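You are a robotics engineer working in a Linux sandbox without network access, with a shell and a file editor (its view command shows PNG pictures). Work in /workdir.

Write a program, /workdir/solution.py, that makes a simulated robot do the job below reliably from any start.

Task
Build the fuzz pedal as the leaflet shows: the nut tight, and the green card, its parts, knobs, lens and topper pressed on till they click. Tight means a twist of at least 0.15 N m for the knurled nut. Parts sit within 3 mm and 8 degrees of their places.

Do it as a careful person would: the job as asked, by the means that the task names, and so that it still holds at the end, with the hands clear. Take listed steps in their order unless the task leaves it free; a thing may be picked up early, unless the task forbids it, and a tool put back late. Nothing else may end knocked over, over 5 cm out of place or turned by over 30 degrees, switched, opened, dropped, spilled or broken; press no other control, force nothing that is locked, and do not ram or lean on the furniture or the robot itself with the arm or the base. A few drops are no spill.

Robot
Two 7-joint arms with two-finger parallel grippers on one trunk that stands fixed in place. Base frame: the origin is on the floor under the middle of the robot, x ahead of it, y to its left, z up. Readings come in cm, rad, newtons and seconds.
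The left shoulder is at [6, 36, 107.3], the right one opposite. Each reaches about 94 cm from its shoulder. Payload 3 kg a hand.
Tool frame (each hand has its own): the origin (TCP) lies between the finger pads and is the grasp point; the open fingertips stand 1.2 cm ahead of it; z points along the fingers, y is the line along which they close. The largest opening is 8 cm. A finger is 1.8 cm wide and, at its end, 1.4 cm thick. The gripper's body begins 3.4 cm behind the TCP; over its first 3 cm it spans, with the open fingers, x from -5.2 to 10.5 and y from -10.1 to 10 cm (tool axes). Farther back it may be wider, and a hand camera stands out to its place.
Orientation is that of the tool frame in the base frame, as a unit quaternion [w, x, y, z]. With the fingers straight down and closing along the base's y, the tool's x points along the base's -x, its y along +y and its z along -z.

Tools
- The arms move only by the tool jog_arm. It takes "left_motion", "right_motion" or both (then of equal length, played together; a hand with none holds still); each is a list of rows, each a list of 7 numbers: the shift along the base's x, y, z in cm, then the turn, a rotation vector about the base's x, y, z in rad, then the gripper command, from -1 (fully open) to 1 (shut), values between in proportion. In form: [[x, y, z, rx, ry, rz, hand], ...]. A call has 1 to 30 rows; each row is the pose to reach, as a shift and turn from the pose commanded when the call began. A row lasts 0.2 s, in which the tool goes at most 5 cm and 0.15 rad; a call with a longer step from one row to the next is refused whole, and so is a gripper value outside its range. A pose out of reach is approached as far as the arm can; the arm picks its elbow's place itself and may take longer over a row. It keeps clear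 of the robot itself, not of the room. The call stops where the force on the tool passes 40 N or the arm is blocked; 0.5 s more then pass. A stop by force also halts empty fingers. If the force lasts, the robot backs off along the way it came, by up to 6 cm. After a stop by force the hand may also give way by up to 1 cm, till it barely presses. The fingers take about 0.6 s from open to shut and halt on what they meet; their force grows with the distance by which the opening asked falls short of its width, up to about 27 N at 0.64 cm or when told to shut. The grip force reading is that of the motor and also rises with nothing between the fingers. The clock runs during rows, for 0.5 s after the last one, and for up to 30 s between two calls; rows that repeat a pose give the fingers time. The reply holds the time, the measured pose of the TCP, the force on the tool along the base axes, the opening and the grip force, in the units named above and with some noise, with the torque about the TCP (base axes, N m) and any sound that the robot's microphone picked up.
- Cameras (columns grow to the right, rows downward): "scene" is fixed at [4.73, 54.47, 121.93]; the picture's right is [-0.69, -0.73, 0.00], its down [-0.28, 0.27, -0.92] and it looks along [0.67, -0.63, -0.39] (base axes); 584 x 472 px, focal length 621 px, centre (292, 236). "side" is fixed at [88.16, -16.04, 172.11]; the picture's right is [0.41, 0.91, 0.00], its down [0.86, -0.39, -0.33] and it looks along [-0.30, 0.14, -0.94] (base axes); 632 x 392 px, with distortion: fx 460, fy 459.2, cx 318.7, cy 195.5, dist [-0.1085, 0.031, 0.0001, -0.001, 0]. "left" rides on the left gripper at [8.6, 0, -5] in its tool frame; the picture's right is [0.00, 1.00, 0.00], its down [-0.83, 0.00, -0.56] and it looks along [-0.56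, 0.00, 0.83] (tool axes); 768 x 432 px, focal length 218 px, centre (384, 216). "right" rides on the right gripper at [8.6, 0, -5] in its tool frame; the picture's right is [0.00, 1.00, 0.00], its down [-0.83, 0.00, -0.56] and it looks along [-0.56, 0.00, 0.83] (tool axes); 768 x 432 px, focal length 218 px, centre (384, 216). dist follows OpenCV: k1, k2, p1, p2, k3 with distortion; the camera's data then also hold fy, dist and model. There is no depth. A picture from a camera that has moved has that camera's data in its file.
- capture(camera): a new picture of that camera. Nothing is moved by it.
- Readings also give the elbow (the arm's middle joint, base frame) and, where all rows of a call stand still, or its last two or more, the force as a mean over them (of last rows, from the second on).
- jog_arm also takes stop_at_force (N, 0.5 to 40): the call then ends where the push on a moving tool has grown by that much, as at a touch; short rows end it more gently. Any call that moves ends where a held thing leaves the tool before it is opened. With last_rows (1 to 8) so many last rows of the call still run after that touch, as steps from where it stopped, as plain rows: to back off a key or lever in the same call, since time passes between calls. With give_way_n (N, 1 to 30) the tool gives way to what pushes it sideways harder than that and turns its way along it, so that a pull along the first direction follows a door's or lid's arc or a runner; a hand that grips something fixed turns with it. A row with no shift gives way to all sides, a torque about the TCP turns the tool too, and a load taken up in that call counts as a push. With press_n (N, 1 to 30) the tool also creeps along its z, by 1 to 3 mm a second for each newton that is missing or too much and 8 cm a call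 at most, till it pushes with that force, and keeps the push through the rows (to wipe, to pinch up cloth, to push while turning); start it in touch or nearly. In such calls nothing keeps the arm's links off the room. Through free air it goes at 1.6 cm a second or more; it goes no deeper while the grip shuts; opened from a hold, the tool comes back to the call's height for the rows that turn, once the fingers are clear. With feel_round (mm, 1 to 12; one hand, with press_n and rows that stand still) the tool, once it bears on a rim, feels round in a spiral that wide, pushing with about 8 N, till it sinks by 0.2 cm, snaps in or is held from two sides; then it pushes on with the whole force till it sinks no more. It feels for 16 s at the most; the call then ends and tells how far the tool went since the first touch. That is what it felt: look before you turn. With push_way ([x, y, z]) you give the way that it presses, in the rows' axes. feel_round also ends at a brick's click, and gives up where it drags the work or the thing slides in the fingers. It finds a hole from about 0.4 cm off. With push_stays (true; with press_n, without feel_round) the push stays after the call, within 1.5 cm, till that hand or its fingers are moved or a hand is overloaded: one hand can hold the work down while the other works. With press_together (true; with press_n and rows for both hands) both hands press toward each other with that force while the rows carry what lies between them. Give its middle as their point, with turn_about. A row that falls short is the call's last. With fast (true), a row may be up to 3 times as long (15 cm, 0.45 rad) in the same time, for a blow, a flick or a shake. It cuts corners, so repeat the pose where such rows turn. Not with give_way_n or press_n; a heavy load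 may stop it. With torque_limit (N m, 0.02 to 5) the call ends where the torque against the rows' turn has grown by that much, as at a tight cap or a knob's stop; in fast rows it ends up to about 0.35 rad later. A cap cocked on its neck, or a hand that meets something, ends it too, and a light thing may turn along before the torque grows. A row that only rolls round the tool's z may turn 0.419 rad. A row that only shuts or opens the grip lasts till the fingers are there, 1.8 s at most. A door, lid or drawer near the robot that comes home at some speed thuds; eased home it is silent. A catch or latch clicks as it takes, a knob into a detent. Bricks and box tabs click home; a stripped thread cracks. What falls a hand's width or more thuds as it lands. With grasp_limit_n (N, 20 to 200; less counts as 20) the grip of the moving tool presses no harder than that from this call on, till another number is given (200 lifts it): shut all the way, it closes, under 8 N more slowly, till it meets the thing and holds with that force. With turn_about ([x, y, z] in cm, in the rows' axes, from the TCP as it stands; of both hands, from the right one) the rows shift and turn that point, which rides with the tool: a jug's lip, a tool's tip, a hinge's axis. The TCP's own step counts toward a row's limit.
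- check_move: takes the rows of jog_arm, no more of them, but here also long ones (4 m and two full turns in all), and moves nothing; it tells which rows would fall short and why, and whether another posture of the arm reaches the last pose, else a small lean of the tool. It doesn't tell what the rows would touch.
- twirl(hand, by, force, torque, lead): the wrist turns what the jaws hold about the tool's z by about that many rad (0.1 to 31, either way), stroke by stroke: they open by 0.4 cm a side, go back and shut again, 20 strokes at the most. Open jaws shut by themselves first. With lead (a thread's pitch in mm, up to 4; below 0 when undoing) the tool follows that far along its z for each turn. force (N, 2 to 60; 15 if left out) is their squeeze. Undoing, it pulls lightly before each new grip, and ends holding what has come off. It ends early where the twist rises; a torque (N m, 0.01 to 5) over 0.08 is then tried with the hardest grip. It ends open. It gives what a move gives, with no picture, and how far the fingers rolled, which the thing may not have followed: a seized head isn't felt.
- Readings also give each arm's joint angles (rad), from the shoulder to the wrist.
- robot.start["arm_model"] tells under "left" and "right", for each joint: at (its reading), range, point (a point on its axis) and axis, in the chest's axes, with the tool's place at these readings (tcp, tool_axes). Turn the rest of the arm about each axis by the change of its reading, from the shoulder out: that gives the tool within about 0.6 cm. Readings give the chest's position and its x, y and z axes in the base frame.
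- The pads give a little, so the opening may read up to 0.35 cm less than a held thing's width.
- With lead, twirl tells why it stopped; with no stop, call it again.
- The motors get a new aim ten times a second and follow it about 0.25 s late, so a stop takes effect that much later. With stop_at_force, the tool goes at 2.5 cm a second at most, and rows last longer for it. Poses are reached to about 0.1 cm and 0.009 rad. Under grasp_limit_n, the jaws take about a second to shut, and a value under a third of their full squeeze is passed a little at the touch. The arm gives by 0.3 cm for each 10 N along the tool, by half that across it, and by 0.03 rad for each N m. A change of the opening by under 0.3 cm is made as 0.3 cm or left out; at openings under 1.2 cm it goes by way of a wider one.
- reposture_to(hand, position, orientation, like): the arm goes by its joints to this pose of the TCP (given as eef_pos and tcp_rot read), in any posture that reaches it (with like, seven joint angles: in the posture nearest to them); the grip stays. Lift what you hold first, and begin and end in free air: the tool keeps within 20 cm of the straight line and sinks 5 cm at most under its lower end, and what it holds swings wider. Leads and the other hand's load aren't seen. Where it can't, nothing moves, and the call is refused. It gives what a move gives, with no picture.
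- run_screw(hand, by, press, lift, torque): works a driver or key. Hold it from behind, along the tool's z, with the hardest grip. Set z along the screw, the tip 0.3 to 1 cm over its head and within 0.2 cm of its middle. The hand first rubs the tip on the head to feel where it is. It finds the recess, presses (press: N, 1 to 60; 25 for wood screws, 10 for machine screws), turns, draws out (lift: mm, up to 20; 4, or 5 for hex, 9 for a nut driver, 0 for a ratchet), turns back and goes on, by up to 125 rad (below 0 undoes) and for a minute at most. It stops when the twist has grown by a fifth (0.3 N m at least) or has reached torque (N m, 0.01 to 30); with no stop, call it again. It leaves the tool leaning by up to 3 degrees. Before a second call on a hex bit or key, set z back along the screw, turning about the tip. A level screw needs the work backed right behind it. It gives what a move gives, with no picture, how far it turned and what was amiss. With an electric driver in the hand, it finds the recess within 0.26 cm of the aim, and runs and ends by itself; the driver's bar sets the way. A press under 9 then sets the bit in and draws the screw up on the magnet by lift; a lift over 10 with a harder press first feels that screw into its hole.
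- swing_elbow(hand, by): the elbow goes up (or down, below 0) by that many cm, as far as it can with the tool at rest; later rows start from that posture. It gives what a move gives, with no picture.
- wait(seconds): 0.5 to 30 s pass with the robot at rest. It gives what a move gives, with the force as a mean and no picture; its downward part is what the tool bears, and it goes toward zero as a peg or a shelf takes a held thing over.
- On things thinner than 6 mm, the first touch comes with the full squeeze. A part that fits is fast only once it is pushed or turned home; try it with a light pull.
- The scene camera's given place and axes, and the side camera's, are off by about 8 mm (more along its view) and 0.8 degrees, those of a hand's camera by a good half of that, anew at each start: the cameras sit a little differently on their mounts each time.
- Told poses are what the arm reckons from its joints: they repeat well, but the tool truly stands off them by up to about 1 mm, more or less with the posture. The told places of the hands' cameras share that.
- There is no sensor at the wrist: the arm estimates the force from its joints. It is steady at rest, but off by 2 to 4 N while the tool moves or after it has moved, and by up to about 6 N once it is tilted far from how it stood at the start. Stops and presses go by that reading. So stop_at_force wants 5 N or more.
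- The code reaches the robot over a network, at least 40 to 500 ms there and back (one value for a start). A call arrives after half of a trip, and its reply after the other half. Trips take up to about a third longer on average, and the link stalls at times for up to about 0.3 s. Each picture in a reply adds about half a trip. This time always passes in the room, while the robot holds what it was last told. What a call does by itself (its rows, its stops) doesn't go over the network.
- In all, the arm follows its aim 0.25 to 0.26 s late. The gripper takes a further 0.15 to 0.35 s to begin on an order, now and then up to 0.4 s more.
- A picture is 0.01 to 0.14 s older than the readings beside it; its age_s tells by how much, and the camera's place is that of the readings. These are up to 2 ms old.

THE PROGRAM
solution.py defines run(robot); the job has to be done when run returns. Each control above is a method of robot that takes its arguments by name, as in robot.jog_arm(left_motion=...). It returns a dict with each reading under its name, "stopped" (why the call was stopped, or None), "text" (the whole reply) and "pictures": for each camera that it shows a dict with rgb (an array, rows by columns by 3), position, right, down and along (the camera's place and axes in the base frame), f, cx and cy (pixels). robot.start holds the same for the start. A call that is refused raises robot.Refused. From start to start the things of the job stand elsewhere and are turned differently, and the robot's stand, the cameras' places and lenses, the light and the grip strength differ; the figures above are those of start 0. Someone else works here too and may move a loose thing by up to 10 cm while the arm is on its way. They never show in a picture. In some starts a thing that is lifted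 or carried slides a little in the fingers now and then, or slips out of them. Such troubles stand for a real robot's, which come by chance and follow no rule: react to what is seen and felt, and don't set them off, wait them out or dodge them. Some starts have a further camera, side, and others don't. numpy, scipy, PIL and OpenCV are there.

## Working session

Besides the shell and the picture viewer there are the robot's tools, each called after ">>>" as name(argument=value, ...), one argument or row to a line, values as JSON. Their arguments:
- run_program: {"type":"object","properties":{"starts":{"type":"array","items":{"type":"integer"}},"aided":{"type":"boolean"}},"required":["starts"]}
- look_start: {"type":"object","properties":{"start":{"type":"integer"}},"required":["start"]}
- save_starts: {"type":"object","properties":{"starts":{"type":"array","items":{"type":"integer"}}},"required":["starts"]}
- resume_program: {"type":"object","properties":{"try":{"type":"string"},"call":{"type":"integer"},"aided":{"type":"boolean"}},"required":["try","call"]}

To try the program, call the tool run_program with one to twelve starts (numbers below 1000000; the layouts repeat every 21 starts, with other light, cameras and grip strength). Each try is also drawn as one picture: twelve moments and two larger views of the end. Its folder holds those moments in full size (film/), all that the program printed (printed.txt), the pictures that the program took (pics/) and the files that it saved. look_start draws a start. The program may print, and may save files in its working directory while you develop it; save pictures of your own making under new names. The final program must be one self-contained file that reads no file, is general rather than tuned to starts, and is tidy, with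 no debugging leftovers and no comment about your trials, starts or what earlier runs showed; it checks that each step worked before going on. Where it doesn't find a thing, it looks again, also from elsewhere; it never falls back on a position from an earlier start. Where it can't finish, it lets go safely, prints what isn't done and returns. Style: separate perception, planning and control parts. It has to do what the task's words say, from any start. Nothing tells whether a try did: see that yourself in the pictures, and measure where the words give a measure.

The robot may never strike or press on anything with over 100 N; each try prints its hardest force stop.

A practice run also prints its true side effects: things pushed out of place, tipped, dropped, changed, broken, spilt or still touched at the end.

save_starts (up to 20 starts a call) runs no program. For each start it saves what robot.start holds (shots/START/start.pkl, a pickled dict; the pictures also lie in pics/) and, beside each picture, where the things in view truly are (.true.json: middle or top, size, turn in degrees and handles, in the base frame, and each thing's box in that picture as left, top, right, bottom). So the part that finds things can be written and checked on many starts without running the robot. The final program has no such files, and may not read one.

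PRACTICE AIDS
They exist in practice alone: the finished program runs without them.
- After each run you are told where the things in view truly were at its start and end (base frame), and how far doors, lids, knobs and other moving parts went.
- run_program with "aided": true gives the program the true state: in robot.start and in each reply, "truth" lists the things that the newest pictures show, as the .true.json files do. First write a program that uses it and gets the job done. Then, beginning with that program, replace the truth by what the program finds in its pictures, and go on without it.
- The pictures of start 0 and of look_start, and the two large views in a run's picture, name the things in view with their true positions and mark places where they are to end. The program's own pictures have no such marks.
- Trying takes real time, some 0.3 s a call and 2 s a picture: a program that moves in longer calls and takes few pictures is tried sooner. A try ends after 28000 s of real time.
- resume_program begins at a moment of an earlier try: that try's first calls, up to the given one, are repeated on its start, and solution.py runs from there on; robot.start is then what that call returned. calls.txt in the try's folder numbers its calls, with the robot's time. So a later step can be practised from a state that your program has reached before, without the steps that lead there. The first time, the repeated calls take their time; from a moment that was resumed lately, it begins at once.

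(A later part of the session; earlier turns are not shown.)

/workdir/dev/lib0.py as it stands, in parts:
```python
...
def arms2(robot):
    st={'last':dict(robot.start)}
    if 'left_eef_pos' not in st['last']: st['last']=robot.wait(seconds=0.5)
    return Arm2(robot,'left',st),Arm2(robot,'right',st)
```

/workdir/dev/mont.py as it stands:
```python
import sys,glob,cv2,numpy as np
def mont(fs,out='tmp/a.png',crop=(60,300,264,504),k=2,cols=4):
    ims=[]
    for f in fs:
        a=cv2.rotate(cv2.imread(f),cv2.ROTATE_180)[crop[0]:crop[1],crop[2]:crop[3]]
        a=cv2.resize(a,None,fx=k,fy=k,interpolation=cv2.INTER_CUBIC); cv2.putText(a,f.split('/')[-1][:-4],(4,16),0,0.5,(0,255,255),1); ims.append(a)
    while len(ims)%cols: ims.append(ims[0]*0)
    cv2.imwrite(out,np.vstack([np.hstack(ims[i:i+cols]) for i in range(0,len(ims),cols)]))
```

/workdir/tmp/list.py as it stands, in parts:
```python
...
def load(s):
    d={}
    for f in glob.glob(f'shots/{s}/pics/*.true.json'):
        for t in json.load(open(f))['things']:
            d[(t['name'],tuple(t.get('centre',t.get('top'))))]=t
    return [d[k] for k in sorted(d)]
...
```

View /workdir/start0/pics/000_scene.png

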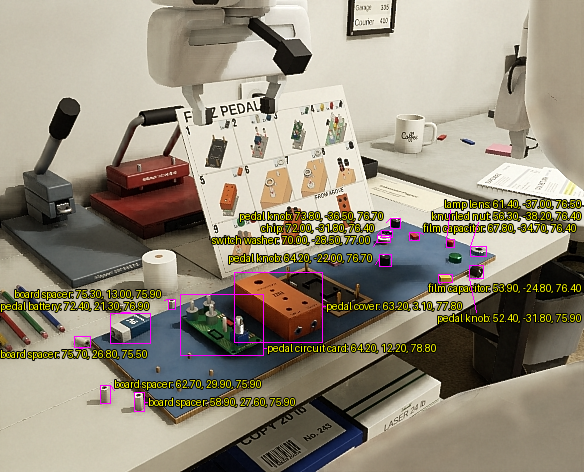

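```bash
cd /workdir; cat tmp/list.txt | cut -c1-700; ls runs/006_start0/pics | head -80
```

```text
--- start 0 4
  board spacer         [58.9, 27.6, 75.9] yaw 53.0 tilt 0 [75.0, 76.9] 
  board spacer         [62.7, 29.9, 75.9] yaw -2.0 tilt 0 [75.0, 76.9] 
  board spacer         [75.3, 13.0, 75.9] yaw -28.0 tilt 0 [75.0, 76.9] 
  board spacer         [75.7, 26.8, 75.5] yaw -73.0 tilt 90 [74.8, 76.1] 
  chip                 [72.0, -31.8, 76.4] yaw 117.0 tilt 0 [76.0, 76.8] 
  film capacitor       [53.9, -24.8, 76.4] yaw -163.0 tilt 90 [76.0, 76.8] 
  film capacitor       [67.8, -34.7, 76.4] yaw 66.0 tilt 90 [76.0, 76.8] 
  knurled nut          [56.3, -38.2, 76.4] yaw 90.0 tilt 0 [76.0, 76.8] 
  lamp lens            [61.4, -37.0, 76.5] yaw -15.0 tilt 0 [76.0, 77.1] 
  pedal battery        [72.4, 21.3, 76.9] yaw 8.0 tilt 0 [76.0, 77.7] 
  pedal circuit card   [64.2, 12.2, 78.8] yaw -90.0 tilt 0 [76.9, 80.7] 
  pedal cover          [63.2, 3.1, 77.8] yaw 87.0 tilt 0 [76.0, 79.7] 
  pedal knob           [52.4, -31.8, 75.9] yaw -92.0 tilt 90 [74.6, 77.2] 
  pedal knob           [64.2, -22.0, 76.7] yaw -90.0 tilt 0 [76.0, 77.5] 
  pedal knob           [73.8, -36.5, 76.7] yaw 92.0 tilt 0 [76.0, 77.5] 
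  switch washer        [70.0, -28.5, 77.0] yaw -90.0 tilt 0 [76.9, 77.2] 
--- start 1 4
  board spacer         [53.1, 9.2, 75.9] yaw -169.0 tilt 0 [75.0, 76.9] 
  board spacer         [54.9, 18.6, 76.9] yaw 160.0 tilt 0 [76.0, 77.9] 
  board spacer         [57.1, 27.0, 75.9] yaw 142.0 tilt 0 [75.0, 76.9] 
  board spacer         [73.1, 11.2, 76.9] yaw -137.0 tilt 0 [76.0, 77.9] 
  chip                 [53.8, -30.0, 76.4] yaw -46.0 tilt 0 [76.0, 76.8] 
  film capacitor       [64.4, -20.5, 76.6] yaw -90.0 tilt 0 [76.0, 77.2] 
  film capacitor       [76.0, -25.9, 75.6] yaw 7.0 tilt 180 [75.0, 76.2] 
  knurled nut          [58.3, -44.2, 76.4] yaw 13.0 tilt 0 [76.0, 76.8] 
  lamp lens            [64.7, -43.5, 76.5] yaw 122.0 tilt 0 [76.0, 77.1] 
  pedal battery        [71.1, 18.6, 76.9] yaw -95.0 tilt 0 [76.0, 77.7] 
  pedal circuit card   [64.2, 7.2, 78.8] yaw -90.0 tilt 0 [76.9, 80.7] 
  pedal cover          [62.2, -4.3, 77.8] yaw -90.0 tilt 0 [76.0, 79.7] 
  pedal knob           [52.3, -39.3, 75.7] yaw 28.0 tilt 0 [75.0, 76.5] 
  pedal knob           [52.3, -19.9, 75.7] yaw -121.0 tilt 0 [75.0, 76.5] 
  pedal knob           [57.3, -36.0, 76.7] yaw 53.0 tilt 0 [76.0, 77.5] 
  switch washer        [70.0, -33.5, 77.0] yaw -90.0 tilt 0 [76.9, 77.2] 
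--- start 2 4
  board spacer         [44.2, 32.0, 75.9] yaw -14.0 tilt 0 [75.0, 76.9] 
  board spacer         [47.5, 30.4, 76.9] yaw 28.0 tilt 0 [76.0, 77.9] 
  board spacer         [58.2, 23.2, 76.9] yaw -163.0 tilt 0 [76.0, 77.9] 
  board spacer         [65.4, 15.4, 75.9] yaw 17.0 tilt 0 [75.0, 76.9] 
  chip                 [64.3, -26.6, 76.4] yaw 51.0 tilt 0 [76.0, 76.8] 
  film capacitor       [57.5, -32.1, 76.4] yaw 166.0 tilt 90 [76.0, 76.8] 
  film capacitor       [62.7, -30.4, 76.4] yaw 158.0 tilt 90 [76.0, 76.8] 
  knurled nut          [52.2, -28.4, 76.4] yaw 71.0 tilt 0 [76.0, 76.8] 
  lamp lens            [65.8, -12.1, 75.6] yaw -92.0 tilt 90 [74.9, 76.4] 
  pedal battery        [62.6, 30.5, 76.9] yaw -147.0 tilt 0 [76.0, 77.7] 
  pedal circuit card   [54.2, 17.2, 78.8] yaw -90.0 tilt 0 [76.9, 80.7] 
  pedal cover          [54.2, 8.8, 77.8] yaw -90.0 tilt 0 [76.0, 79.7] 
  pedal knob           [41.6, -12.6, 75.9] yaw -78.0 tilt 90 [74.8, 77.0] 
  pedal knob           [42.6, -15.5, 75.7] yaw -20.0 tilt 0 [75.0, 76.5] 
  pedal knob           [60.0, -17.0, 76.7] yaw -90.0 tilt 0 [76.0, 77.5] 
  switch washer        [60.0, -23.5, 77.0] yaw -90.0 tilt 0 [76.9, 77.2] 
--- start 3 4
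  board spacer         [50.4, 25.0, 76.9] yaw -99.0 tilt 0 [76.0, 77.9] 
  board spacer         [52.6, 31.6, 75.9] yaw -110.0 tilt 0 [75.0, 76.9] 
  board spacer         [56.4, 28.2, 75.9] yaw -35.0 tilt 0 [75.0, 76.9] 
  board spacer         [65.5, 27.9, 75.9] yaw -61.0 tilt 0 [75.0, 76.9] 
  chip                 [65.4, -15.5, 77.0] yaw -90.0 tilt 0 [76.6, 77.4] 
  film capacitor       [50.1, -36.7, 76.4] yaw -128.0 tilt 90 [76.0, 76.8] 
  film capacitor       [56.7, -38.9, 76.4] yaw 38.0 tilt 90 [76.0, 76.8] 
  knurled nut          [59.2, -28.5, 76.4] yaw -90.0 tilt 0 [76.0, 76.8] 
  lamp lens            [68.0, -36.8, 76.5] yaw -167.0 tilt 0 [76.0, 77.1] 
  pedal battery        [72.5, 18.0, 75.9] yaw -12.0 tilt 0 [75.0, 76.7] 
  pedal circuit card   [59.2, 12.2, 78.8] yaw -90.0 tilt 0 [76.9, 80.7] 
  pedal cover          [59.2, 3.8, 77.8] yaw -90.0 tilt 0 [76.0, 79.7] 
  pedal knob           [51.4, -31.1, 76.7] yaw 24.0 tilt 0 [76.0, 77.5] 
  pedal knob           [58.4, -34.7, 76.7] yaw 85.0 tilt 0 [76.0, 77.5] 
  pedal knob           [64.1, -34.7, 76.7] yaw -142.0 tilt 0 [76.0, 77.5] 
  switch washer        [65.0, -28.5, 77.0] yaw -90.0 tilt 0 [76.9, 77.2] 
--- start 4 4
  board spacer         [44.1, 13.2, 76.9] yaw 135.0 tilt 0 [76.0, 77.9] 
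  board spacer         [45.4, 25.5, 75.9] yaw -29.0 tilt 0 [75.0, 76.9] 
  board spacer         [45.5, 4.1, 76.9] yaw 65.0 tilt 0 [76.0, 77.9] 
  board spacer         [58.4, 11.9, 76.9] yaw -145.0 tilt 0 [76.0, 77.9] 
  chip                 [64.5, -11.9, 76.4] yaw 42.0 tilt 0 [76.0, 76.8] 
  film capacitor       [42.7, -31.5, 75.4] yaw 19.0 tilt 90 [75.0, 75.8] 
  film capacitor       [44.8, -12.0, 76.4] yaw 105.0 tilt 90 [76.0, 76.8] 
  knurled nut          [44.1, -42.8, 76.4] yaw 0.0 tilt 0 [76.0, 76.8] 
  lamp lens            [50.0, -42.8, 76.5] yaw -170.0 tilt 0 [76.0, 77.1] 
  pedal battery        [67.4, 17.2, 75.9] yaw -103.0 tilt 0 [75.0, 76.7] 
  pedal circuit card   [54.2, 7.2, 78.8] yaw -90.0 tilt 0 [76.9, 80.7] 
  pedal cover          [54.2, -1.2, 77.8] yaw -90.0 tilt 0 [76.0, 79.7] 
  pedal knob           [41.7, -21.6, 75.9] yaw 99.0 tilt 90 [74.6, 77.2] 
  pedal knob           [53.7, -39.0, 76.7] yaw -159.0 tilt 0 [76.0, 77.5] 
  pedal knob           [60.1, -39.4, 76.7] yaw 173.0 tilt 0 [76.0, 77.5] 
  switch washer        [60.0, -33.5, 77.0] yaw -90.0 tilt 0 [76.9, 77.2] 
--- start 5 4
  board spacer         [59.2, 38.7, 75.9] yaw 8.0 tilt 0 [75.0, 76.9] 
  board spacer         [78.0, 17.8, 76.9] yaw 7.0 tilt 0 [76.0, 77.9] 
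  board spacer         [79.7, 38.9, 75.9] yaw 42.0 tilt 0 [75.0, 76.9] 
  board spacer         [81.7, 20.4, 75.9] yaw 123.0 tilt 0 [75.0, 76.9] 
  chip                 [75.4, -5.5, 77.0] yaw -90.0 tilt 0 [76.6, 77.4] 
  film capacitor       [56.4, -9.0, 75.4] yaw -52.0 tilt 90 [75.0, 75.8] 
  film capacitor       [71.2, -27.9, 76.4] yaw 79.0 tilt 90 [76.0, 76.8] 
  knurled nut          [57.7, -21.0, 75.9] yaw -65.0 tilt 27 [74.8, 77.1] 
  lamp lens            [60.5, -26.9, 76.5] yaw 49.0 tilt 0 [76.0, 77.1] 
  pedal battery        [59.8, 31.5, 76.9] yaw 132.0 tilt 0 [76.0, 77.7] 
  pedal circuit card   [69.2, 22.2, 78.8] yaw -90.0 tilt 0 [76.9, 80.7] 
  pedal cover          [69.2, 13.8, 77.8] yaw -90.0 tilt 0 [76.0, 79.7] 
  pedal knob           [67.8, -24.1, 76.7] yaw 57.0 tilt 0 [76.0, 77.5] 
  pedal knob           [75.4, -25.2, 76.7] yaw 121.0 tilt 0 [76.0, 77.5] 
  pedal knob           [76.4, -29.1, 76.7] yaw 118.0 tilt 0 [76.0, 77.5] 
  switch washer        [75.0, -18.5, 77.0] yaw -90.0 tilt 0 [76.9, 77.2] 
--- start 6 4
  board spacer         [55.3, 39.4, 75.9] yaw 24.0 tilt 0 [75.0, 76.9] 
  board spacer         [63.9, 36.9, 75.9] yaw 79.0 tilt 0 [75.0, 76.9] 
  board spacer         [65.8, 21.3, 75.9] yaw -32.0 tilt 0 [75.0, 76.9] 
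  board spacer         [66.0, 28.2, 75.9] yaw -68.0 tilt 0 [75.0, 76.9] 
  chip                 [64.2, 3.2, 76.4] yaw 58.0 tilt 0 [76.0, 76.8] 
  film capacitor       [48.4, -5.5, 76.6] yaw -90.0 tilt 0 [76.0, 77.2] 
  film capacitor       [65.8, -17.9, 75.6] yaw 0.0 tilt 0 [75.0, 76.2] 
  knurled nut          [42.9, -23.7, 76.0] yaw -176.0 tilt 31 [75.0, 77.1] 
  lamp lens            [63.8, -21.8, 76.5] yaw 75.0 tilt 0 [76.0, 77.1] 
  pedal battery        [53.0, 34.6, 76.9] yaw -85.0 tilt 0 [76.0, 77.7] 
  pedal circuit card   [54.2, 22.2, 78.8] yaw -90.0 tilt 0 [76.9, 80.7] 
  pedal cover          [50.3, 10.8, 77.8] yaw -93.0 tilt 0 [76.0, 79.7] 
  pedal knob           [42.7, -16.8, 75.9] yaw -109.0 tilt 86 [74.6, 77.2] 
  pedal knob           [50.1, -28.3, 76.7] yaw -43.0 tilt 0 [76.0, 77.5] 
  pedal knob           [58.9, -25.6, 76.7] yaw -83.0 tilt 0 [76.0, 77.5] 
  switch washer        [60.0, -18.5, 77.0] yaw -90.0 tilt 0 [76.9, 77.2] 
--- start 7 4
  board spacer         [44.5, 7.3, 76.9] yaw -54.0 tilt 0 [76.0, 77.9] 
  board spacer         [56.4, 12.2, 76.9] yaw 128.0 tilt 0 [76.0, 77.9] 
  board spacer         [59.2, 24.1, 75.9] yaw -155.0 tilt 0 [75.0, 76.9] 
  board spacer         [62.1, 3.9, 76.9] yaw -86.0 tilt 0 [76.0, 77.9] 
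  chip                 [55.2, -36.9, 76.4] yaw -127.0 tilt 0 [76.0, 76.8] 
  film capacitor       [42.5, -23.4, 75.4] yaw -155.0 tilt 90 [75.0, 75.8] 
  film capacitor       [58.4, -43.9, 76.4] yaw 119.0 tilt 90 [76.0, 76.8] 
  knurled nut          [43.2, -39.4, 76.1] yaw 1.0 tilt 38 [75.0, 77.2] 
  lamp lens            [49.2, -44.9, 76.5] yaw -10.0 tilt 0 [76.0, 77.1] 
  pedal battery        [66.4, 22.1, 75.9] yaw -163.0 tilt 0 [75.0, 76.7] 
  pedal circuit card   [54.2, 7.2, 78.8] yaw -90.0 tilt 0 [76.9, 80.7] 
  pedal cover          [54.2, -1.2, 77.8] yaw -90.0 tilt 0 [76.0, 79.7] 
  pedal knob           [42.6, -33.5, 75.7] yaw -69.0 tilt 0 [75.0, 76.5] 
  pedal knob           [49.0, -37.9, 76.7] yaw 90.0 tilt 0 [76.0, 77.5] 
  pedal knob           [63.0, -38.7, 76.7] yaw 119.0 tilt 0 [76.0, 77.5] 
  switch washer        [60.0, -33.5, 77.0] yaw -90.0 tilt 0 [76.9, 77.2] 
--- start 8 4
  board spacer         [49.8, 12.7, 76.9] yaw -2.0 tilt 0 [76.0, 77.9] 
  board spacer         [55.1, 26.9, 75.9] yaw -84.0 tilt 0 [75.0, 76.9] 
  board spacer         [59.0, 12.7, 76.9] yaw -107.0 tilt 0 [76.0, 77.9] 
  board spacer         [72.8, 15.6, 75.9] yaw 104.0 tilt 0 [75.0, 76.9] 
  chip                 [54.1, -40.8, 76.4] yaw -111.0 tilt 0 [76.0, 76.8] 
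  film capacitor       [46.4, -13.9, 75.4] yaw -35.0 tilt 90 [75.0, 75.8] 
  film capacitor       [47.0, -20.5, 75.4] yaw -11.0 tilt 90 [75.0, 75.8] 
  knurled nut          [47.8, -31.4, 75.9] yaw 130.0 tilt 28 [74.7, 77.2] 
  lamp lens            [69.0, -36.3, 76.5] yaw -72.0 tilt 0 [76.0, 77.1] 
  pedal battery        [70.6, 2.4, 76.6] yaw 63.0 tilt 18 [75.0, 78.3] 
  pedal circuit card   [59.2, 7.2, 78.8] yaw -90.0 tilt 0 [76.9, 80.7] 
  pedal cover          [59.2, -1.2, 77.8] yaw -90.0 tilt 0 [76.0, 79.7] 
  pedal knob           [47.5, -26.2, 76.1] yaw -138.0 tilt 37 [74.8, 77.5] 
  pedal knob           [53.4, -27.0, 76.7] yaw -90.0 tilt 0 [76.0, 77.5] 
  pedal knob           [55.8, -37.4, 76.7] yaw -94.0 tilt 0 [76.0, 77.5] 
  switch washer        [65.0, -33.5, 77.0] yaw -90.0 tilt 0 [76.9, 77.2] 
--- start 9 4
  board spacer         [60.4, 31.3, 75.9] yaw -131.0 tilt 0 [75.0, 76.9] 
  board spacer         [65.0, 19.9, 76.9] yaw -180.0 tilt 0 [76.0, 77.9] 
  board spacer         [65.9, 27.1, 75.9] yaw -120.0 tilt 0 [75.0, 76.9] 
  board spacer         [75.3, 13.4, 75.9] yaw -81.0 tilt 0 [75.0, 76.9] 
  chip                 [53.9, -7.2, 76.4] yaw 169.0 tilt 0 [76.0, 76.8] 
  film capacitor       [58.4, -15.5, 76.6] yaw -90.0 tilt 0 [76.0, 77.2] 
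  film capacitor       [76.3, -31.5, 75.6] yaw 12.0 tilt 0 [75.0, 76.2] 
  knurled nut          [66.8, -34.6, 76.4] yaw 129.0 tilt 0 [76.0, 76.8] 
  lamp lens            [72.6, -32.0, 76.5] yaw 179.0 tilt 0 [76.0, 77.1] 
  pedal battery        [75.1, 18.4, 76.8] yaw -46.0 tilt 23 [74.9, 78.6] 
  pedal circuit card   [64.2, 12.2, 78.8] yaw -90.0 tilt 0 [76.9, 80.7] 
  pedal cover          [58.7, 1.4, 77.8] yaw 95.0 tilt 0 [76.0, 79.7] 
  pedal knob           [53.8, -17.5, 76.7] yaw -179.0 tilt 0 [76.0, 77.5] 
  pedal knob           [54.3, -34.2, 76.7] yaw -2.0 tilt 0 [76.0, 77.5] 
  pedal knob           [64.2, -22.0, 76.7] yaw -90.0 tilt 0 [76.0, 77.5] 
  switch washer        [70.0, -28.5, 77.0] yaw -90.0 tilt 0 [76.9, 77.2] 
--- start 10 4
  board spacer         [64.3, 29.6, 75.9] yaw -163.0 tilt 0 [75.0, 76.9] 
  board spacer         [72.0, 16.9, 76.9] yaw 57.0 tilt 0 [76.0, 77.9] 
  board spacer         [79.0, 29.1, 75.9] yaw -77.0 tilt 0 [75.0, 76.9] 
  board spacer         [84.6, 17.2, 76.9] yaw 83.0 tilt 0 [76.0, 77.9] 
  chip                 [84.6, -24.0, 76.4] yaw -9.0 tilt 0 [76.0, 76.8] 
  film capacitor       [63.0, -14.9, 75.7] yaw 178.0 tilt 43 [75.0, 76.4] 
  film capacitor       [76.2, -36.4, 76.4] yaw 99.0 tilt 90 [76.0, 76.8] 
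  knurled nut          [82.7, -37.7, 76.4] yaw -23.0 tilt 0 [76.0, 76.8] 
  lamp lens            [62.5, -24.7, 75.5] yaw 86.0 tilt 0 [75.0, 76.1] 
  pedal battery        [68.9, 32.8, 75.9] yaw 14.0 tilt 0 [75.0, 76.7] 
  pedal circuit card   [74.2, 12.2, 78.8] yaw -90.0 tilt 0 [76.9, 80.7] 
  pedal cover          [74.2, 3.8, 77.8] yaw -90.0 tilt 0 [76.0, 79.7] 
  pedal knob           [61.4, -7.7, 75.9] yaw -93.0 tilt 90 [74.8, 77.0] 
  pedal knob           [61.7, -34.3, 75.9] yaw -105.0 tilt 87 [74.7, 77.2] 
  pedal knob           [70.2, -32.0, 76.7] yaw 53.0 tilt 0 [76.0, 77.5] 
  switch washer        [80.0, -28.5, 77.0] yaw -90.0 tilt 0 [76.9, 77.2] 
--- start 11 4
  board spacer         [44.2, 19.3, 76.9] yaw -149.0 tilt 0 [76.0, 77.9] 
  board spacer         [52.3, 36.1, 75.9] yaw 30.0 tilt 0 [75.0, 76.9] 
  board spacer         [61.2, 21.6, 76.9] yaw 64.0 tilt 0 [76.0, 77.9] 
  board spacer         [61.3, 32.4, 75.9] yaw 119.0 tilt 0 [75.0, 76.9] 
  chip                 [55.9, -26.7, 76.4] yaw 77.0 tilt 0 [76.0, 76.8] 
  film capacitor       [42.5, -24.4, 75.4] yaw 46.0 tilt 90 [75.0, 75.8] 
  film capacitor       [46.8, -32.3, 76.4] yaw -96.0 tilt 90 [76.0, 76.8] 
  knurled nut          [62.3, -33.1, 76.4] yaw 1.0 tilt 0 [76.0, 76.8] 
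  lamp lens            [51.3, -30.8, 76.5] yaw 12.0 tilt 0 [76.0, 77.1] 
  pedal battery        [56.0, 28.1, 76.9] yaw -17.0 tilt 0 [76.0, 77.7] 
  pedal circuit card   [54.2, 17.2, 78.8] yaw -90.0 tilt 0 [76.9, 80.7] 
  pedal cover          [54.2, 8.8, 77.8] yaw -90.0 tilt 0 [76.0, 79.7] 
  pedal knob           [54.2, -17.0, 76.7] yaw -90.0 tilt 0 [76.0, 77.5] 
  pedal knob           [57.7, -33.7, 76.7] yaw -62.0 tilt 0 [76.0, 77.5] 
  pedal knob           [64.3, -26.1, 76.7] yaw 104.0 tilt 0 [76.0, 77.5] 
  switch washer        [60.0, -23.5, 77.0] yaw -90.0 tilt 0 [76.9, 77.2] 
--- start 12 4
  board spacer         [59.3, 26.8, 76.9] yaw 146.0 tilt 0 [76.0, 77.9] 
  board spacer         [68.5, 37.5, 76.9] yaw -74.0 tilt 0 [76.0, 77.9] 
  board spacer         [72.0, 32.2, 76.9] yaw 170.0 tilt 0 [76.0, 77.9] 
  board spacer         [82.2, 28.7, 75.9] yaw 55.0 tilt 0 [75.0, 76.9] 
  chip                 [59.0, -1.9, 76.4] yaw -48.0 tilt 0 [76.0, 76.8] 
  film capacitor       [59.4, -9.4, 76.4] yaw -1.0 tilt 90 [76.0, 76.8] 
  film capacitor       [81.5, -5.8, 75.9] yaw 18.0 tilt 90 [75.0, 76.9] 
  knurled nut          [71.9, -19.6, 76.4] yaw -149.0 tilt 0 [76.0, 76.8] 
  lamp lens            [57.5, 6.3, 75.5] yaw -83.0 tilt 0 [75.0, 76.1] 
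  pedal battery        [59.9, 44.7, 75.9] yaw 23.0 tilt 0 [75.0, 76.7] 
  pedal circuit card   [69.2, 27.2, 78.8] yaw -90.0 tilt 0 [76.9, 80.7] 
  pedal cover          [69.2, 18.8, 77.8] yaw -90.0 tilt 0 [76.0, 79.7] 
  pedal knob           [62.8, -23.4, 76.7] yaw -115.0 tilt 0 [76.0, 77.5] 
  pedal knob           [63.4, -7.0, 76.7] yaw -90.0 tilt 0 [76.0, 77.5] 
  pedal knob           [63.8, -19.4, 76.7] yaw 80.0 tilt 0 [76.0, 77.5] 
  switch washer        [75.0, -13.5, 77.0] yaw -90.0 tilt 0 [76.9, 77.2] 
--- start 13 4
  board spacer         [70.3, 16.9, 76.9] yaw 28.0 tilt 0 [76.0, 77.9] 
  board spacer         [71.0, 26.9, 75.9] yaw -111.0 tilt 0 [75.0, 76.9] 
  board spacer         [76.8, 25.4, 76.9] yaw -10.0 tilt 0 [76.0, 77.9] 
  board spacer         [82.7, 22.9, 75.9] yaw 24.0 tilt 0 [75.0, 76.9] 
  chip                 [66.4, -32.3, 76.4] yaw 46.0 tilt 0 [76.0, 76.8] 
  film capacitor       [56.6, -9.8, 75.6] yaw 128.0 tilt 0 [75.0, 76.2] 
  film capacitor       [79.0, -34.3, 76.4] yaw -78.0 tilt 90 [76.0, 76.8] 
  knurled nut          [72.8, -39.1, 76.4] yaw 176.0 tilt 0 [76.0, 76.8] 
  lamp lens            [57.8, -27.0, 75.5] yaw -5.0 tilt 0 [75.0, 76.1] 
  pedal battery        [65.6, 27.7, 76.3] yaw 76.0 tilt 28 [75.0, 77.7] 
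  pedal circuit card   [69.2, 12.2, 78.8] yaw -90.0 tilt 0 [76.9, 80.7] 
  pedal cover          [69.2, 3.8, 77.8] yaw -90.0 tilt 0 [76.0, 79.7] 
  pedal knob           [57.8, -31.8, 75.9] yaw -92.0 tilt 90 [74.8, 77.0] 
  pedal knob           [61.1, -37.6, 76.7] yaw -45.0 tilt 0 [76.0, 77.5] 
  pedal knob           [67.6, -37.7, 76.7] yaw -98.0 tilt 0 [76.0, 77.5] 
  switch washer        [75.0, -28.5, 77.0] yaw -90.0 tilt 0 [76.9, 77.2] 
--- start 14 4
  board spacer         [40.9, 31.9, 75.9] yaw -157.0 tilt 0 [75.0, 76.9] 
  board spacer         [58.3, 12.8, 76.9] yaw 25.0 tilt 0 [76.0, 77.9] 
  board spacer         [58.4, 21.3, 76.9] yaw 161.0 tilt 0 [76.0, 77.9] 
  board spacer         [63.0, 23.0, 75.9] yaw -170.0 tilt 0 [75.0, 76.9] 
  chip                 [55.4, -10.5, 77.0] yaw -90.0 tilt 0 [76.6, 77.4] 
  film capacitor       [38.1, -12.2, 76.0] yaw 165.0 tilt 90 [75.0, 76.9] 
  film capacitor       [54.2, -32.4, 76.4] yaw -26.0 tilt 90 [76.0, 76.8] 
  knurled nut          [49.2, -32.4, 76.4] yaw 125.0 tilt 0 [76.0, 76.8] 
  lamp lens            [37.0, -29.8, 75.6] yaw 76.0 tilt 90 [74.9, 76.4] 
  pedal battery        [52.7, 34.5, 75.9] yaw -135.0 tilt 0 [75.0, 76.7] 
  pedal circuit card   [49.2, 17.2, 78.8] yaw -90.0 tilt 0 [76.9, 80.7] 
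  pedal cover          [49.2, 8.8, 77.8] yaw -90.0 tilt 0 [76.0, 79.7] 
  pedal knob           [37.4, -21.4, 75.7] yaw -6.0 tilt 0 [75.0, 76.5] 
  pedal knob           [37.5, -25.6, 75.7] yaw 179.0 tilt 0 [75.0, 76.5] 
  pedal knob           [55.0, -17.0, 76.7] yaw -90.0 tilt 0 [76.0, 77.5] 
  switch washer        [55.0, -23.5, 77.0] yaw -90.0 tilt 0 [76.9, 77.2] 
--- start 15 4
  board spacer         [53.6, 17.9, 76.9] yaw 20.0 tilt 0 [76.0, 77.9] 
  board spacer         [54.7, 32.7, 75.9] yaw -57.0 tilt 0 [75.0, 76.9] 
  board spacer         [62.0, 25.0, 76.9] yaw 154.0 tilt 0 [76.0, 77.9] 
  board spacer         [66.6, 20.1, 75.9] yaw 68.0 tilt 0 [75.0, 76.9] 
  chip                 [67.5, -24.0, 75.4] yaw -168.0 tilt 90 [75.0, 75.8] 
  film capacitor       [42.6, -27.3, 75.4] yaw -33.0 tilt 90 [75.0, 75.8] 
  film capacitor       [56.8, -35.4, 76.4] yaw 98.0 tilt 90 [76.0, 76.8] 
  knurled nut          [42.7, -20.1, 75.9] yaw -33.0 tilt 27 [74.8, 77.1] 
  lamp lens            [42.4, -35.6, 75.5] yaw -76.0 tilt 0 [75.0, 76.1] 
  pedal battery        [44.0, 11.7, 76.9] yaw -99.0 tilt 0 [76.0, 77.7] 
  pedal circuit card   [54.2, 12.2, 78.8] yaw -90.0 tilt 0 [76.9, 80.7] 
  pedal cover          [54.2, 3.8, 77.8] yaw -90.0 tilt 0 [76.0, 79.7] 
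  pedal knob           [50.8, -30.7, 76.7] yaw 173.0 tilt 0 [76.0, 77.5] 
  pedal knob           [63.3, -38.3, 76.7] yaw -71.0 tilt 0 [76.0, 77.5] 
  pedal knob           [64.3, -7.4, 76.7] yaw 85.0 tilt 0 [76.0, 77.5] 
  switch washer        [60.0, -28.5, 77.0] yaw -90.0 tilt 0 [76.9, 77.2] 
--- start 16 4
  board spacer         [58.7, 28.3, 76.9] yaw -68.0 tilt 0 [76.0, 77.9] 
  board spacer         [59.3, 32.6, 76.9] yaw -119.0 tilt 0 [76.0, 77.9] 
  board spacer         [61.4, 35.2, 75.9] yaw 173.0 tilt 0 [75.0, 76.9] 
  board spacer         [62.0, 39.4, 75.5] yaw 95.0 tilt 90 [74.8, 76.1] 
  chip                 [58.8, 8.6, 76.4] yaw -107.0 tilt 0 [76.0, 76.8] 
  film capacitor       [37.8, 6.5, 75.4] yaw -176.0 tilt 90 [75.0, 75.8] 
  film capacitor       [49.4, -0.5, 76.6] yaw -90.0 tilt 0 [76.0, 77.2] 
  knurled nut          [52.6, -18.1, 76.4] yaw 71.0 tilt 0 [76.0, 76.8] 
  lamp lens            [38.0, -16.7, 75.5] yaw -94.0 tilt 0 [75.0, 76.1] 
  pedal battery        [51.3, 44.9, 75.9] yaw 172.0 tilt 0 [75.0, 76.7] 
  pedal circuit card   [49.2, 27.2, 78.8] yaw -90.0 tilt 0 [76.9, 80.7] 
  pedal cover          [43.0, 18.8, 77.8] yaw -94.0 tilt 0 [76.0, 79.7] 
  pedal knob           [36.5, -10.3, 75.9] yaw 92.0 tilt 90 [74.8, 77.0] 
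  pedal knob           [42.7, -21.9, 76.7] yaw 15.0 tilt 0 [76.0, 77.5] 
  pedal knob           [50.1, -24.4, 76.7] yaw -100.0 tilt 0 [76.0, 77.5] 
  switch washer        [55.0, -13.5, 77.0] yaw -90.0 tilt 0 [76.9, 77.2] 
--- start 17 4
  board spacer         [68.9, 31.9, 75.9] yaw -86.0 tilt 0 [75.0, 76.9] 
  board spacer         [72.2, 21.5, 76.9] yaw -128.0 tilt 0 [76.0, 77.9] 
  board spacer         [74.7, 32.6, 75.9] yaw -169.0 tilt 0 [75.0, 76.9] 
  board spacer         [76.7, 12.8, 75.9] yaw -1.0 tilt 0 [75.0, 76.9] 
  chip                 [76.7, -15.9, 75.4] yaw 7.0 tilt 90 [75.0, 75.8] 
  film capacitor       [60.5, -34.9, 76.4] yaw -85.0 tilt 90 [76.0, 76.8] 
  film capacitor       [70.4, -28.0, 76.4] yaw -24.0 tilt 90 [76.0, 76.8] 
  knurled nut          [53.1, -19.6, 76.1] yaw 148.0 tilt 35 [74.7, 77.4] 
  lamp lens            [61.4, -27.5, 76.5] yaw 17.0 tilt 0 [76.0, 77.1] 
  pedal battery        [64.6, 24.0, 76.9] yaw 10.0 tilt 0 [76.0, 77.7] 
  pedal circuit card   [64.2, 17.2, 78.8] yaw -90.0 tilt 0 [76.9, 80.7] 
  pedal cover          [64.2, 8.8, 77.8] yaw -90.0 tilt 0 [76.0, 79.7] 
  pedal knob           [51.7, -3.8, 75.9] yaw 99.0 tilt 90 [74.8, 77.0] 
  pedal knob           [54.7, -31.5, 76.7] yaw 68.0 tilt 0 [76.0, 77.5] 
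  pedal knob           [73.6, -34.1, 76.7] yaw -149.0 tilt 0 [76.0, 77.5] 
  switch washer        [70.0, -23.5, 77.0] yaw -90.0 tilt 0 [76.9, 77.2] 
--- start 18 4
  board spacer         [56.0, 21.5, 76.9] yaw -49.0 tilt 0 [76.0, 77.9] 
  board spacer         [58.5, 28.5, 75.9] yaw -153.0 tilt 0 [75.0, 76.9] 
  board spacer         [61.3, 22.8, 76.9] yaw 142.0 tilt 0 [76.0, 77.9] 
  board spacer         [77.9, 16.3, 75.9] yaw 17.0 tilt 0 [75.0, 76.9] 
  chip                 [58.9, -36.4, 76.4] yaw 101.0 tilt 0 [76.0, 76.8] 
  film capacitor       [52.3, -21.4, 75.4] yaw -160.0 tilt 90 [75.0, 75.8] 
  film capacitor       [63.8, -31.9, 76.4] yaw 164.0 tilt 90 [76.0, 76.8] 
  knurled nut          [75.4, -37.8, 76.0] yaw 10.0 tilt 32 [74.9, 77.1] 
  lamp lens            [52.5, -9.2, 75.5] yaw -121.0 tilt 0 [75.0, 76.1] 
  pedal battery        [73.3, 25.4, 76.9] yaw 81.0 tilt 0 [76.0, 77.7] 
  pedal circuit card   [64.2, 12.2, 78.8] yaw -90.0 tilt 0 [76.9, 80.7] 
  pedal cover          [64.2, 3.8, 77.8] yaw -90.0 tilt 0 [76.0, 79.7] 
  pedal knob           [60.5, -32.9, 76.7] yaw -86.0 tilt 0 [76.0, 77.5] 
  pedal knob           [64.0, -36.2, 76.7] yaw -25.0 tilt 0 [76.0, 77.5] 
  pedal knob           [73.4, -32.5, 76.7] yaw -149.0 tilt 0 [76.0, 77.5] 
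  switch washer        [70.0, -28.5, 77.0] yaw -90.0 tilt 0 [76.9, 77.2] 
--- start 19 4
  board spacer         [56.7, 28.6, 75.9] yaw -127.0 tilt 0 [75.0, 76.9] 
  board spacer         [62.0, 22.0, 76.9] yaw 144.0 tilt 0 [76.0, 77.9] 
  board spacer         [68.2, 10.7, 76.9] yaw 178.0 tilt 0 [76.0, 77.9] 
  board spacer         [73.4, 19.4, 75.9] yaw -141.0 tilt 0 [75.0, 76.9] 
  chip                 [56.1, -30.3, 76.4] yaw -94.0 tilt 0 [76.0, 76.8] 
  film capacitor       [49.6, -6.1, 76.4] yaw 27.0 tilt 90 [76.0, 76.8] 
  film capacitor       [62.4, -34.7, 76.4] yaw -130.0 tilt 90 [76.0, 76.8] 
  knurled nut          [52.9, -37.4, 76.4] yaw -68.0 tilt 0 [76.0, 76.8] 
  lamp lens            [69.4, -34.2, 76.5] yaw 35.0 tilt 0 [76.0, 77.1] 
  pedal battery        [63.7, 31.4, 75.9] yaw -25.0 tilt 0 [75.0, 76.7] 
  pedal circuit card   [59.2, 12.2, 78.8] yaw -90.0 tilt 0 [76.9, 80.7] 
  pedal cover          [59.2, 3.8, 77.8] yaw -90.0 tilt 0 [76.0, 79.7] 
  pedal knob           [52.3, -32.7, 76.7] yaw -120.0 tilt 0 [76.0, 77.5] 
  pedal knob           [59.2, -22.0, 76.7] yaw -90.0 tilt 0 [76.0, 77.5] 
  pedal knob           [65.0, -22.0, 76.7] yaw -90.0 tilt 0 [76.0, 77.5] 
  switch washer        [65.0, -28.5, 77.0] yaw -90.0 tilt 0 [76.9, 77.2] 
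000_left.json
000_left.png
000_right.json
000_right.png
000_scene.json
000_scene.png
000_side.json
000_side.png
003_left.json
003_left.png
006_left.json
006_left.png
008_left.json
008_left.png
010_left.json
010_left.png
013_left.json
013_left.png
015_left.json
015_left.png
017_left.json
017_left.png
020_left.json
020_left.png
022_left.json
022_left.png
025_left.json
025_left.png
027_left.json
027_left.png
029_left.json
029_left.png
033_left.json
033_left.png
035_left.json
035_left.png
037_left.json
037_left.png
040_left.json
040_left.png
042_left.json
042_left.png
044_left.json
044_left.png
051_right.json
051_right.png
054_right.json
054_right.png
056_right.json
056_right.png
059_right.json
059_right.png
061_right.json
061_right.png
063_right.json
063_right.png
068_right.json
068_right.png
070_right.json
070_right.png
075_right.json
075_right.png
077_right.json
077_right.png
080_right.json
080_right.png
082_right.json
082_right.png
085_right.json
085_right.png
087_right.json
087_right.png
092_left.json
092_left.png
095_left.json
095_left.png
098_left.json
098_left.png
101_left.json
101_left.png
```

View /workdir/start0/pics/000_left.png

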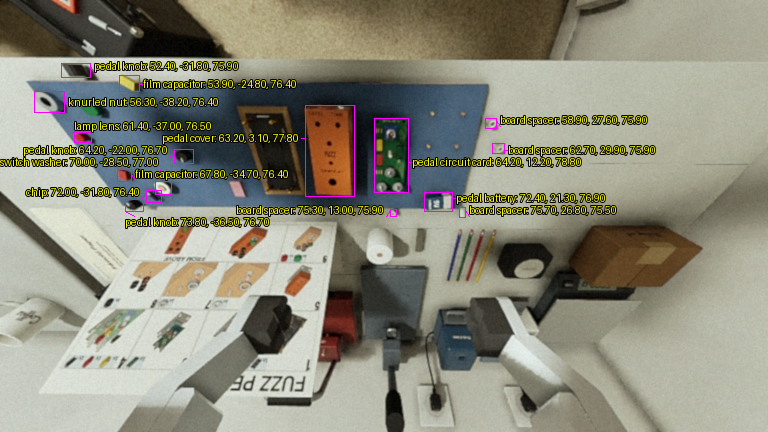

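View /workdir/start0/pics/000_right.png

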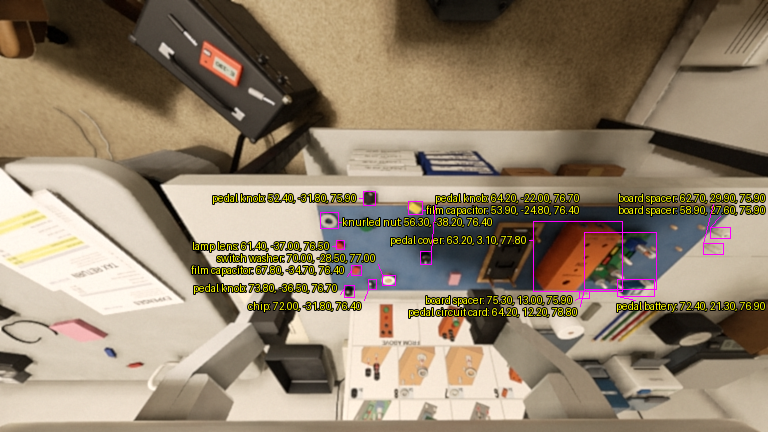

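```bash
cd /workdir; cat > tmp/m.py <<'E'
import pickle,cv2,numpy as np
ims=[]
for s in range(0,40):
    d=pickle.load(open(f'shots/{s}/start.pkl','rb'))
    P=d['pictures']
    print(s,list(P), [(k,round(P[k]['f'],1),P[k]['rgb'].shape[:2],P[k].get('dist') is not None, P[k]['cx'],P[k]['cy']) for k in ('left','right','scene')], np.round(d['left_eef_pos']),np.round(d['right_eef_pos']),d['chest position']) if s<14 else None
    if s<24:
        a=P['left']['rgb'][::-1,::-1,::-1][130:432,100:768]
        a=cv2.resize(np.ascontiguousarray(a),None,fx=0.6,fy=0.6,interpolation=cv2.INTER_AREA); cv2.putText(a,str(s),(4,16),0,0.6,(0,0,255),2); ims.append(a)
cv2.imwrite('tmp/a.png',np.vstack([np.hstack(ims[i:i+4]) for i in range(0,24,4)]))
E
python3 tmp/m.py; cut -c1-260 runs/011_start3/printed.txt | head -40
```

```text
0 ['scene', 'right', 'left', 'side'] [('left', 218.1, (432, 768), False, 384.0, 216.0), ('right', 218.1, (432, 768), False, 384.0, 216.0), ('scene', 621.4, (472, 584), False, 292.0, 236.0)] [ 61.  11. 107.] [ 45. -30. 100.] [-0.01, 0.0, 107.3]
1 ['scene', 'right', 'left', 'side'] [('left', 218.1, (432, 768), False, 384.0, 216.0), ('right', 218.1, (432, 768), False, 384.0, 216.0), ('scene', 606.0, (472, 584), False, 292.0, 236.0)] [ 41.   6. 110.] [ 47. -36. 101.] [0.01, -0.02, 107.29]
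2 ['scene', 'right', 'left', 'side'] [('left', 218.1, (432, 768), False, 384.0, 216.0), ('right', 218.1, (432, 768), False, 384.0, 216.0), ('scene', 627.7, (472, 584), False, 292.0, 236.0)] [ 64.  25. 102.] [ 54. -34. 109.] [0.01, -0.0, 107.31]
3 ['scene', 'right', 'left', 'side'] [('left', 218.1, (432, 768), False, 384.0, 216.0), ('right', 218.1, (432, 768), False, 384.0, 216.0), ('scene', 648.4, (472, 584), False, 292.0, 236.0)] [ 41.   4. 109.] [ 50. -38. 109.] [-0.0, 0.02, 107.3]
4 ['scene', 'right', 'left', 'side'] [('left', 218.1, (432, 768), False, 384.0, 216.0), ('right', 218.1, (432, 768), False, 384.0, 216.0), ('scene', 608.5, (472, 584), False, 292.0, 236.0)] [ 65.  13. 101.] [ 42. -37. 109.] [0.01, 0.01, 107.31]
5 ['scene', 'right', 'left', 'side'] [('left', 218.1, (432, 768), False, 384.0, 216.0), ('right', 218.1, (432, 768), False, 384.0, 216.0), ('scene', 584.3, (472, 584), False, 292.0, 236.0)] [ 56.  22. 106.] [ 54. -35. 110.] [0.01, 0.02, 107.31]
6 ['scene', 'right', 'left', 'side'] [('left', 218.1, (432, 768), False, 384.0, 216.0), ('right', 218.1, (432, 768), False, 384.0, 216.0), ('scene', 648.4, (472, 584), False, 292.0, 236.0)] [ 54.  16. 103.] [ 46. -24. 109.] [-0.02, -0.01, 107.28]
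7 ['scene', 'right', 'left', 'side'] [('left', 218.1, (432, 768), False, 384.0, 216.0), ('right', 218.1, (432, 768), False, 384.0, 216.0), ('scene', 648.4, (472, 584), False, 292.0, 236.0)] [ 55.  -2. 106.] [ 44. -36. 109.] [0.01, -0.01, 107.3]
8 ['scene', 'right', 'left', 'side'] [('left', 218.1, (432, 768), False, 384.0, 216.0), ('right', 218.1, (432, 768), False, 384.0, 216.0), ('scene', 595.6, (472, 584), False, 292.0, 236.0)] [ 48.   4. 100.] [ 44. -43. 108.] [0.02, -0.01, 107.3]
9 ['scene', 'right', 'left', 'side'] [('left', 218.1, (432, 768), False, 384.0, 216.0), ('right', 218.1, (432, 768), False, 384.0, 216.0), ('scene', 644.9, (472, 584), False, 292.0, 236.0)] [ 41.   4. 105.] [ 57. -35. 104.] [0.01, -0.0, 107.3]
10 ['scene', 'right', 'left', 'side'] [('left', 218.1, (432, 768), False, 384.0, 216.0), ('right', 218.1, (432, 768), False, 384.0, 216.0), ('scene', 618.8, (472, 584), False, 292.0, 236.0)] [ 57.  20. 106.] [ 48. -23. 107.] [0.01, -0.01, 107.3]
11 ['scene', 'right', 'left', 'side'] [('left', 218.1, (432, 768), False, 384.0, 216.0), ('right', 218.1, (432, 768), False, 384.0, 216.0), ('scene', 648.4, (472, 584), False, 292.0, 236.0)] [ 52.  17. 105.] [ 56. -40. 101.] [-0.01, 0.01, 107.28]
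12 ['scene', 'right', 'left', 'side'] [('left', 218.1, (432, 768), False, 384.0, 216.0), ('right', 218.1, (432, 768), False, 384.0, 216.0), ('scene', 602.7, (472, 584), False, 292.0, 236.0)] [ 62.  30. 105.] [ 67. -16. 108.] [0.01, 0.0, 107.31]
13 ['scene', 'right', 'left', 'side'] [('left', 218.1, (432, 768), False, 384.0, 216.0), ('right', 218.1, (432, 768), False, 384.0, 216.0), ('scene', 596.2, (472, 584), False, 292.0, 236.0)] [ 59.  18. 107.] [ 50. -27. 102.] [-0.01, 0.04, 107.3]
feel t 323.5 p [59.62 -8.82 80.11] F [2.8 5.3 9.3] w 0.71 g 21.7 | ['the right tool went since the first touch: [0.02, -0.2, -0.3]'] []
   truth [([59.6, -8.8, 79.0], -91.0, 179, [78.4, 79.6]), ([57.0, -8.7, 79.1], 89.0, 10, [78.4, 79.9])]
   truth [([59.6, -8.8, 79.0], -91.0, 180, [78.4, 79.6]), ([57.0, -8.7, 79.2], 89.0, 10, [78.4, 79.9])]
touch t 335.2 p [59.65 -9.02 80.79] F [-0.3  0.1  0.2] w 0.0 g 16.6 | ["stopped in row 14 (right hand): the force on the tool changed by as much as was asked; the commanded pose now lies on the row's line, as far along as the tool got"] []
press8 t 337.2 p [59.66 -9.03 80.78] F [-3.2 -1.6  8.4] w 0.0 g 17.1 | [] []
press13 t 339.1 p [59.68 -9.03 80.77] F [-2.7 -0.5 11.7] w 0.0 g 16.7 | [] []
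press18 t 341.1 p [59.69 -9.02 80.77] F [-5.2 -1.9 18.1] w 0.0 g 17.2 | [] []
press23 t 343.0 p [59.69 -9.01 80.76] F [-7.2 -3.2 23.3] w 0.0 g 16.8 | [] []
press28 t 344.9 p [59.7  -8.99 80.75] F [-9.5 -4.4 29.3] w 0.0 g 16.4 | [] []
   truth [([59.7, -8.7, 79.0], -90.0, 180, [78.4, 79.6]), ([57.1, -8.7, 79.2], 89.0, 10, [78.4, 79.9])]
at t 353.2 p [57.03 -8.84 80.59] F [-0.5  1.9  0.8] w 1.6 g 0.1 | [] []
shut t 354.5 p [57.05 -8.81 80.75] F [-0.7  2.7  4.8] w 0.69 g 21.9 | [] []
at t 371.5 p [59.32  3.6  79.19] F [-0.7 -1.   0.2] w 7.37 g 0.0 | [] []
shut t 373.3 p [59.32  3.61 79.2 ] F [ 0.  -1.1 -0.5] w 5.8 g 22.0 | [] []
down t 386.6 p [59.33 -7.03 79.95] F [1.1 2.1 2.2] w 5.8 g 22.2 | ["stopped in row 16 (left hand): the force on the tool changed by as much as was asked; the commanded pose now lies on the row's line, as far along as the tool got"] []
   truth [([59.3, -7.1, 78.6], -90.0, 0, [76.7, 80.5])]
feel t 393.6 p [59.22 -6.84 79.54] F [ 1.2 -2.3  0.7] w 5.8 g 21.7 | ['the left tool went since the first touch: [-0.11, 0.19, -0.42]', 'stopped in row 6 (left hand): it sank and bears again, or is held from two sides; the commanded pose is now the measured on
   truth [([59.2, -6.9, 78.2], -90.0, 1, [76.3, 80.1])]
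   truth [([59.2, -6.9, 78.2], -90.0, 0, [76.3, 80.0])]
at t 408.1 p [ 65.16 -28.5   77.77] F [-0.2  1.7  0.6] w 3.59 g 0.1 | [] []
shut t 409.4 p [ 65.16 -28.51  77.77] F [0.2 1.2 0.4] w 2.29 g 22.6 | [] []
down t 419.0 p [55.13 -6.96 81.29] F [-1.1  0.8 -0.3] w 2.29 g 21.8 | [] []
   truth [([55.1, -7.0, 80.7], -90.0, 10, [80.4, 81.1])]
   truth [([55.1, -6.9, 80.1], -90.0, 0, [80.0, 80.3])]
at t 429.1 p [ 59.31 -28.49  77.37] F [-0.4  0.1 -0.7] w 3.78 g 0.1 | [] []
shut t 430.4 p [ 59.32 -28.49  77.37] F [-0.1  0.2 -0.9] w 2.52 g 22.2 | [] []
down t 439.5 p [55.1  -6.97 82.19] F [-0.1  0.6 -0.5] w 2.52 g 22.7 | ["stopped in row 11 (right hand): the force on the tool changed by as much as was asked; the commanded pose now lies on the row's line, as far along as the tool got"] []
   truth [([55.1, -7.0, 81.3], -90.0, 0, [80.9, 81.7])]
feel t 449.4 p [55.12 -6.87 82.12] F [-1.   0.7  0.3] w 2.52 g 21.6 | ['the right tool went since the first touch: [0.03, 0.09, -0.08]', 'heard: pop', 'stopped in row 6 (right hand): it sank and bears again, or is held from two sides; the commanded pose is now
   truth [([55.1, -6.9, 81.3], -91.0, 1, [80.9, 81.7])]
```

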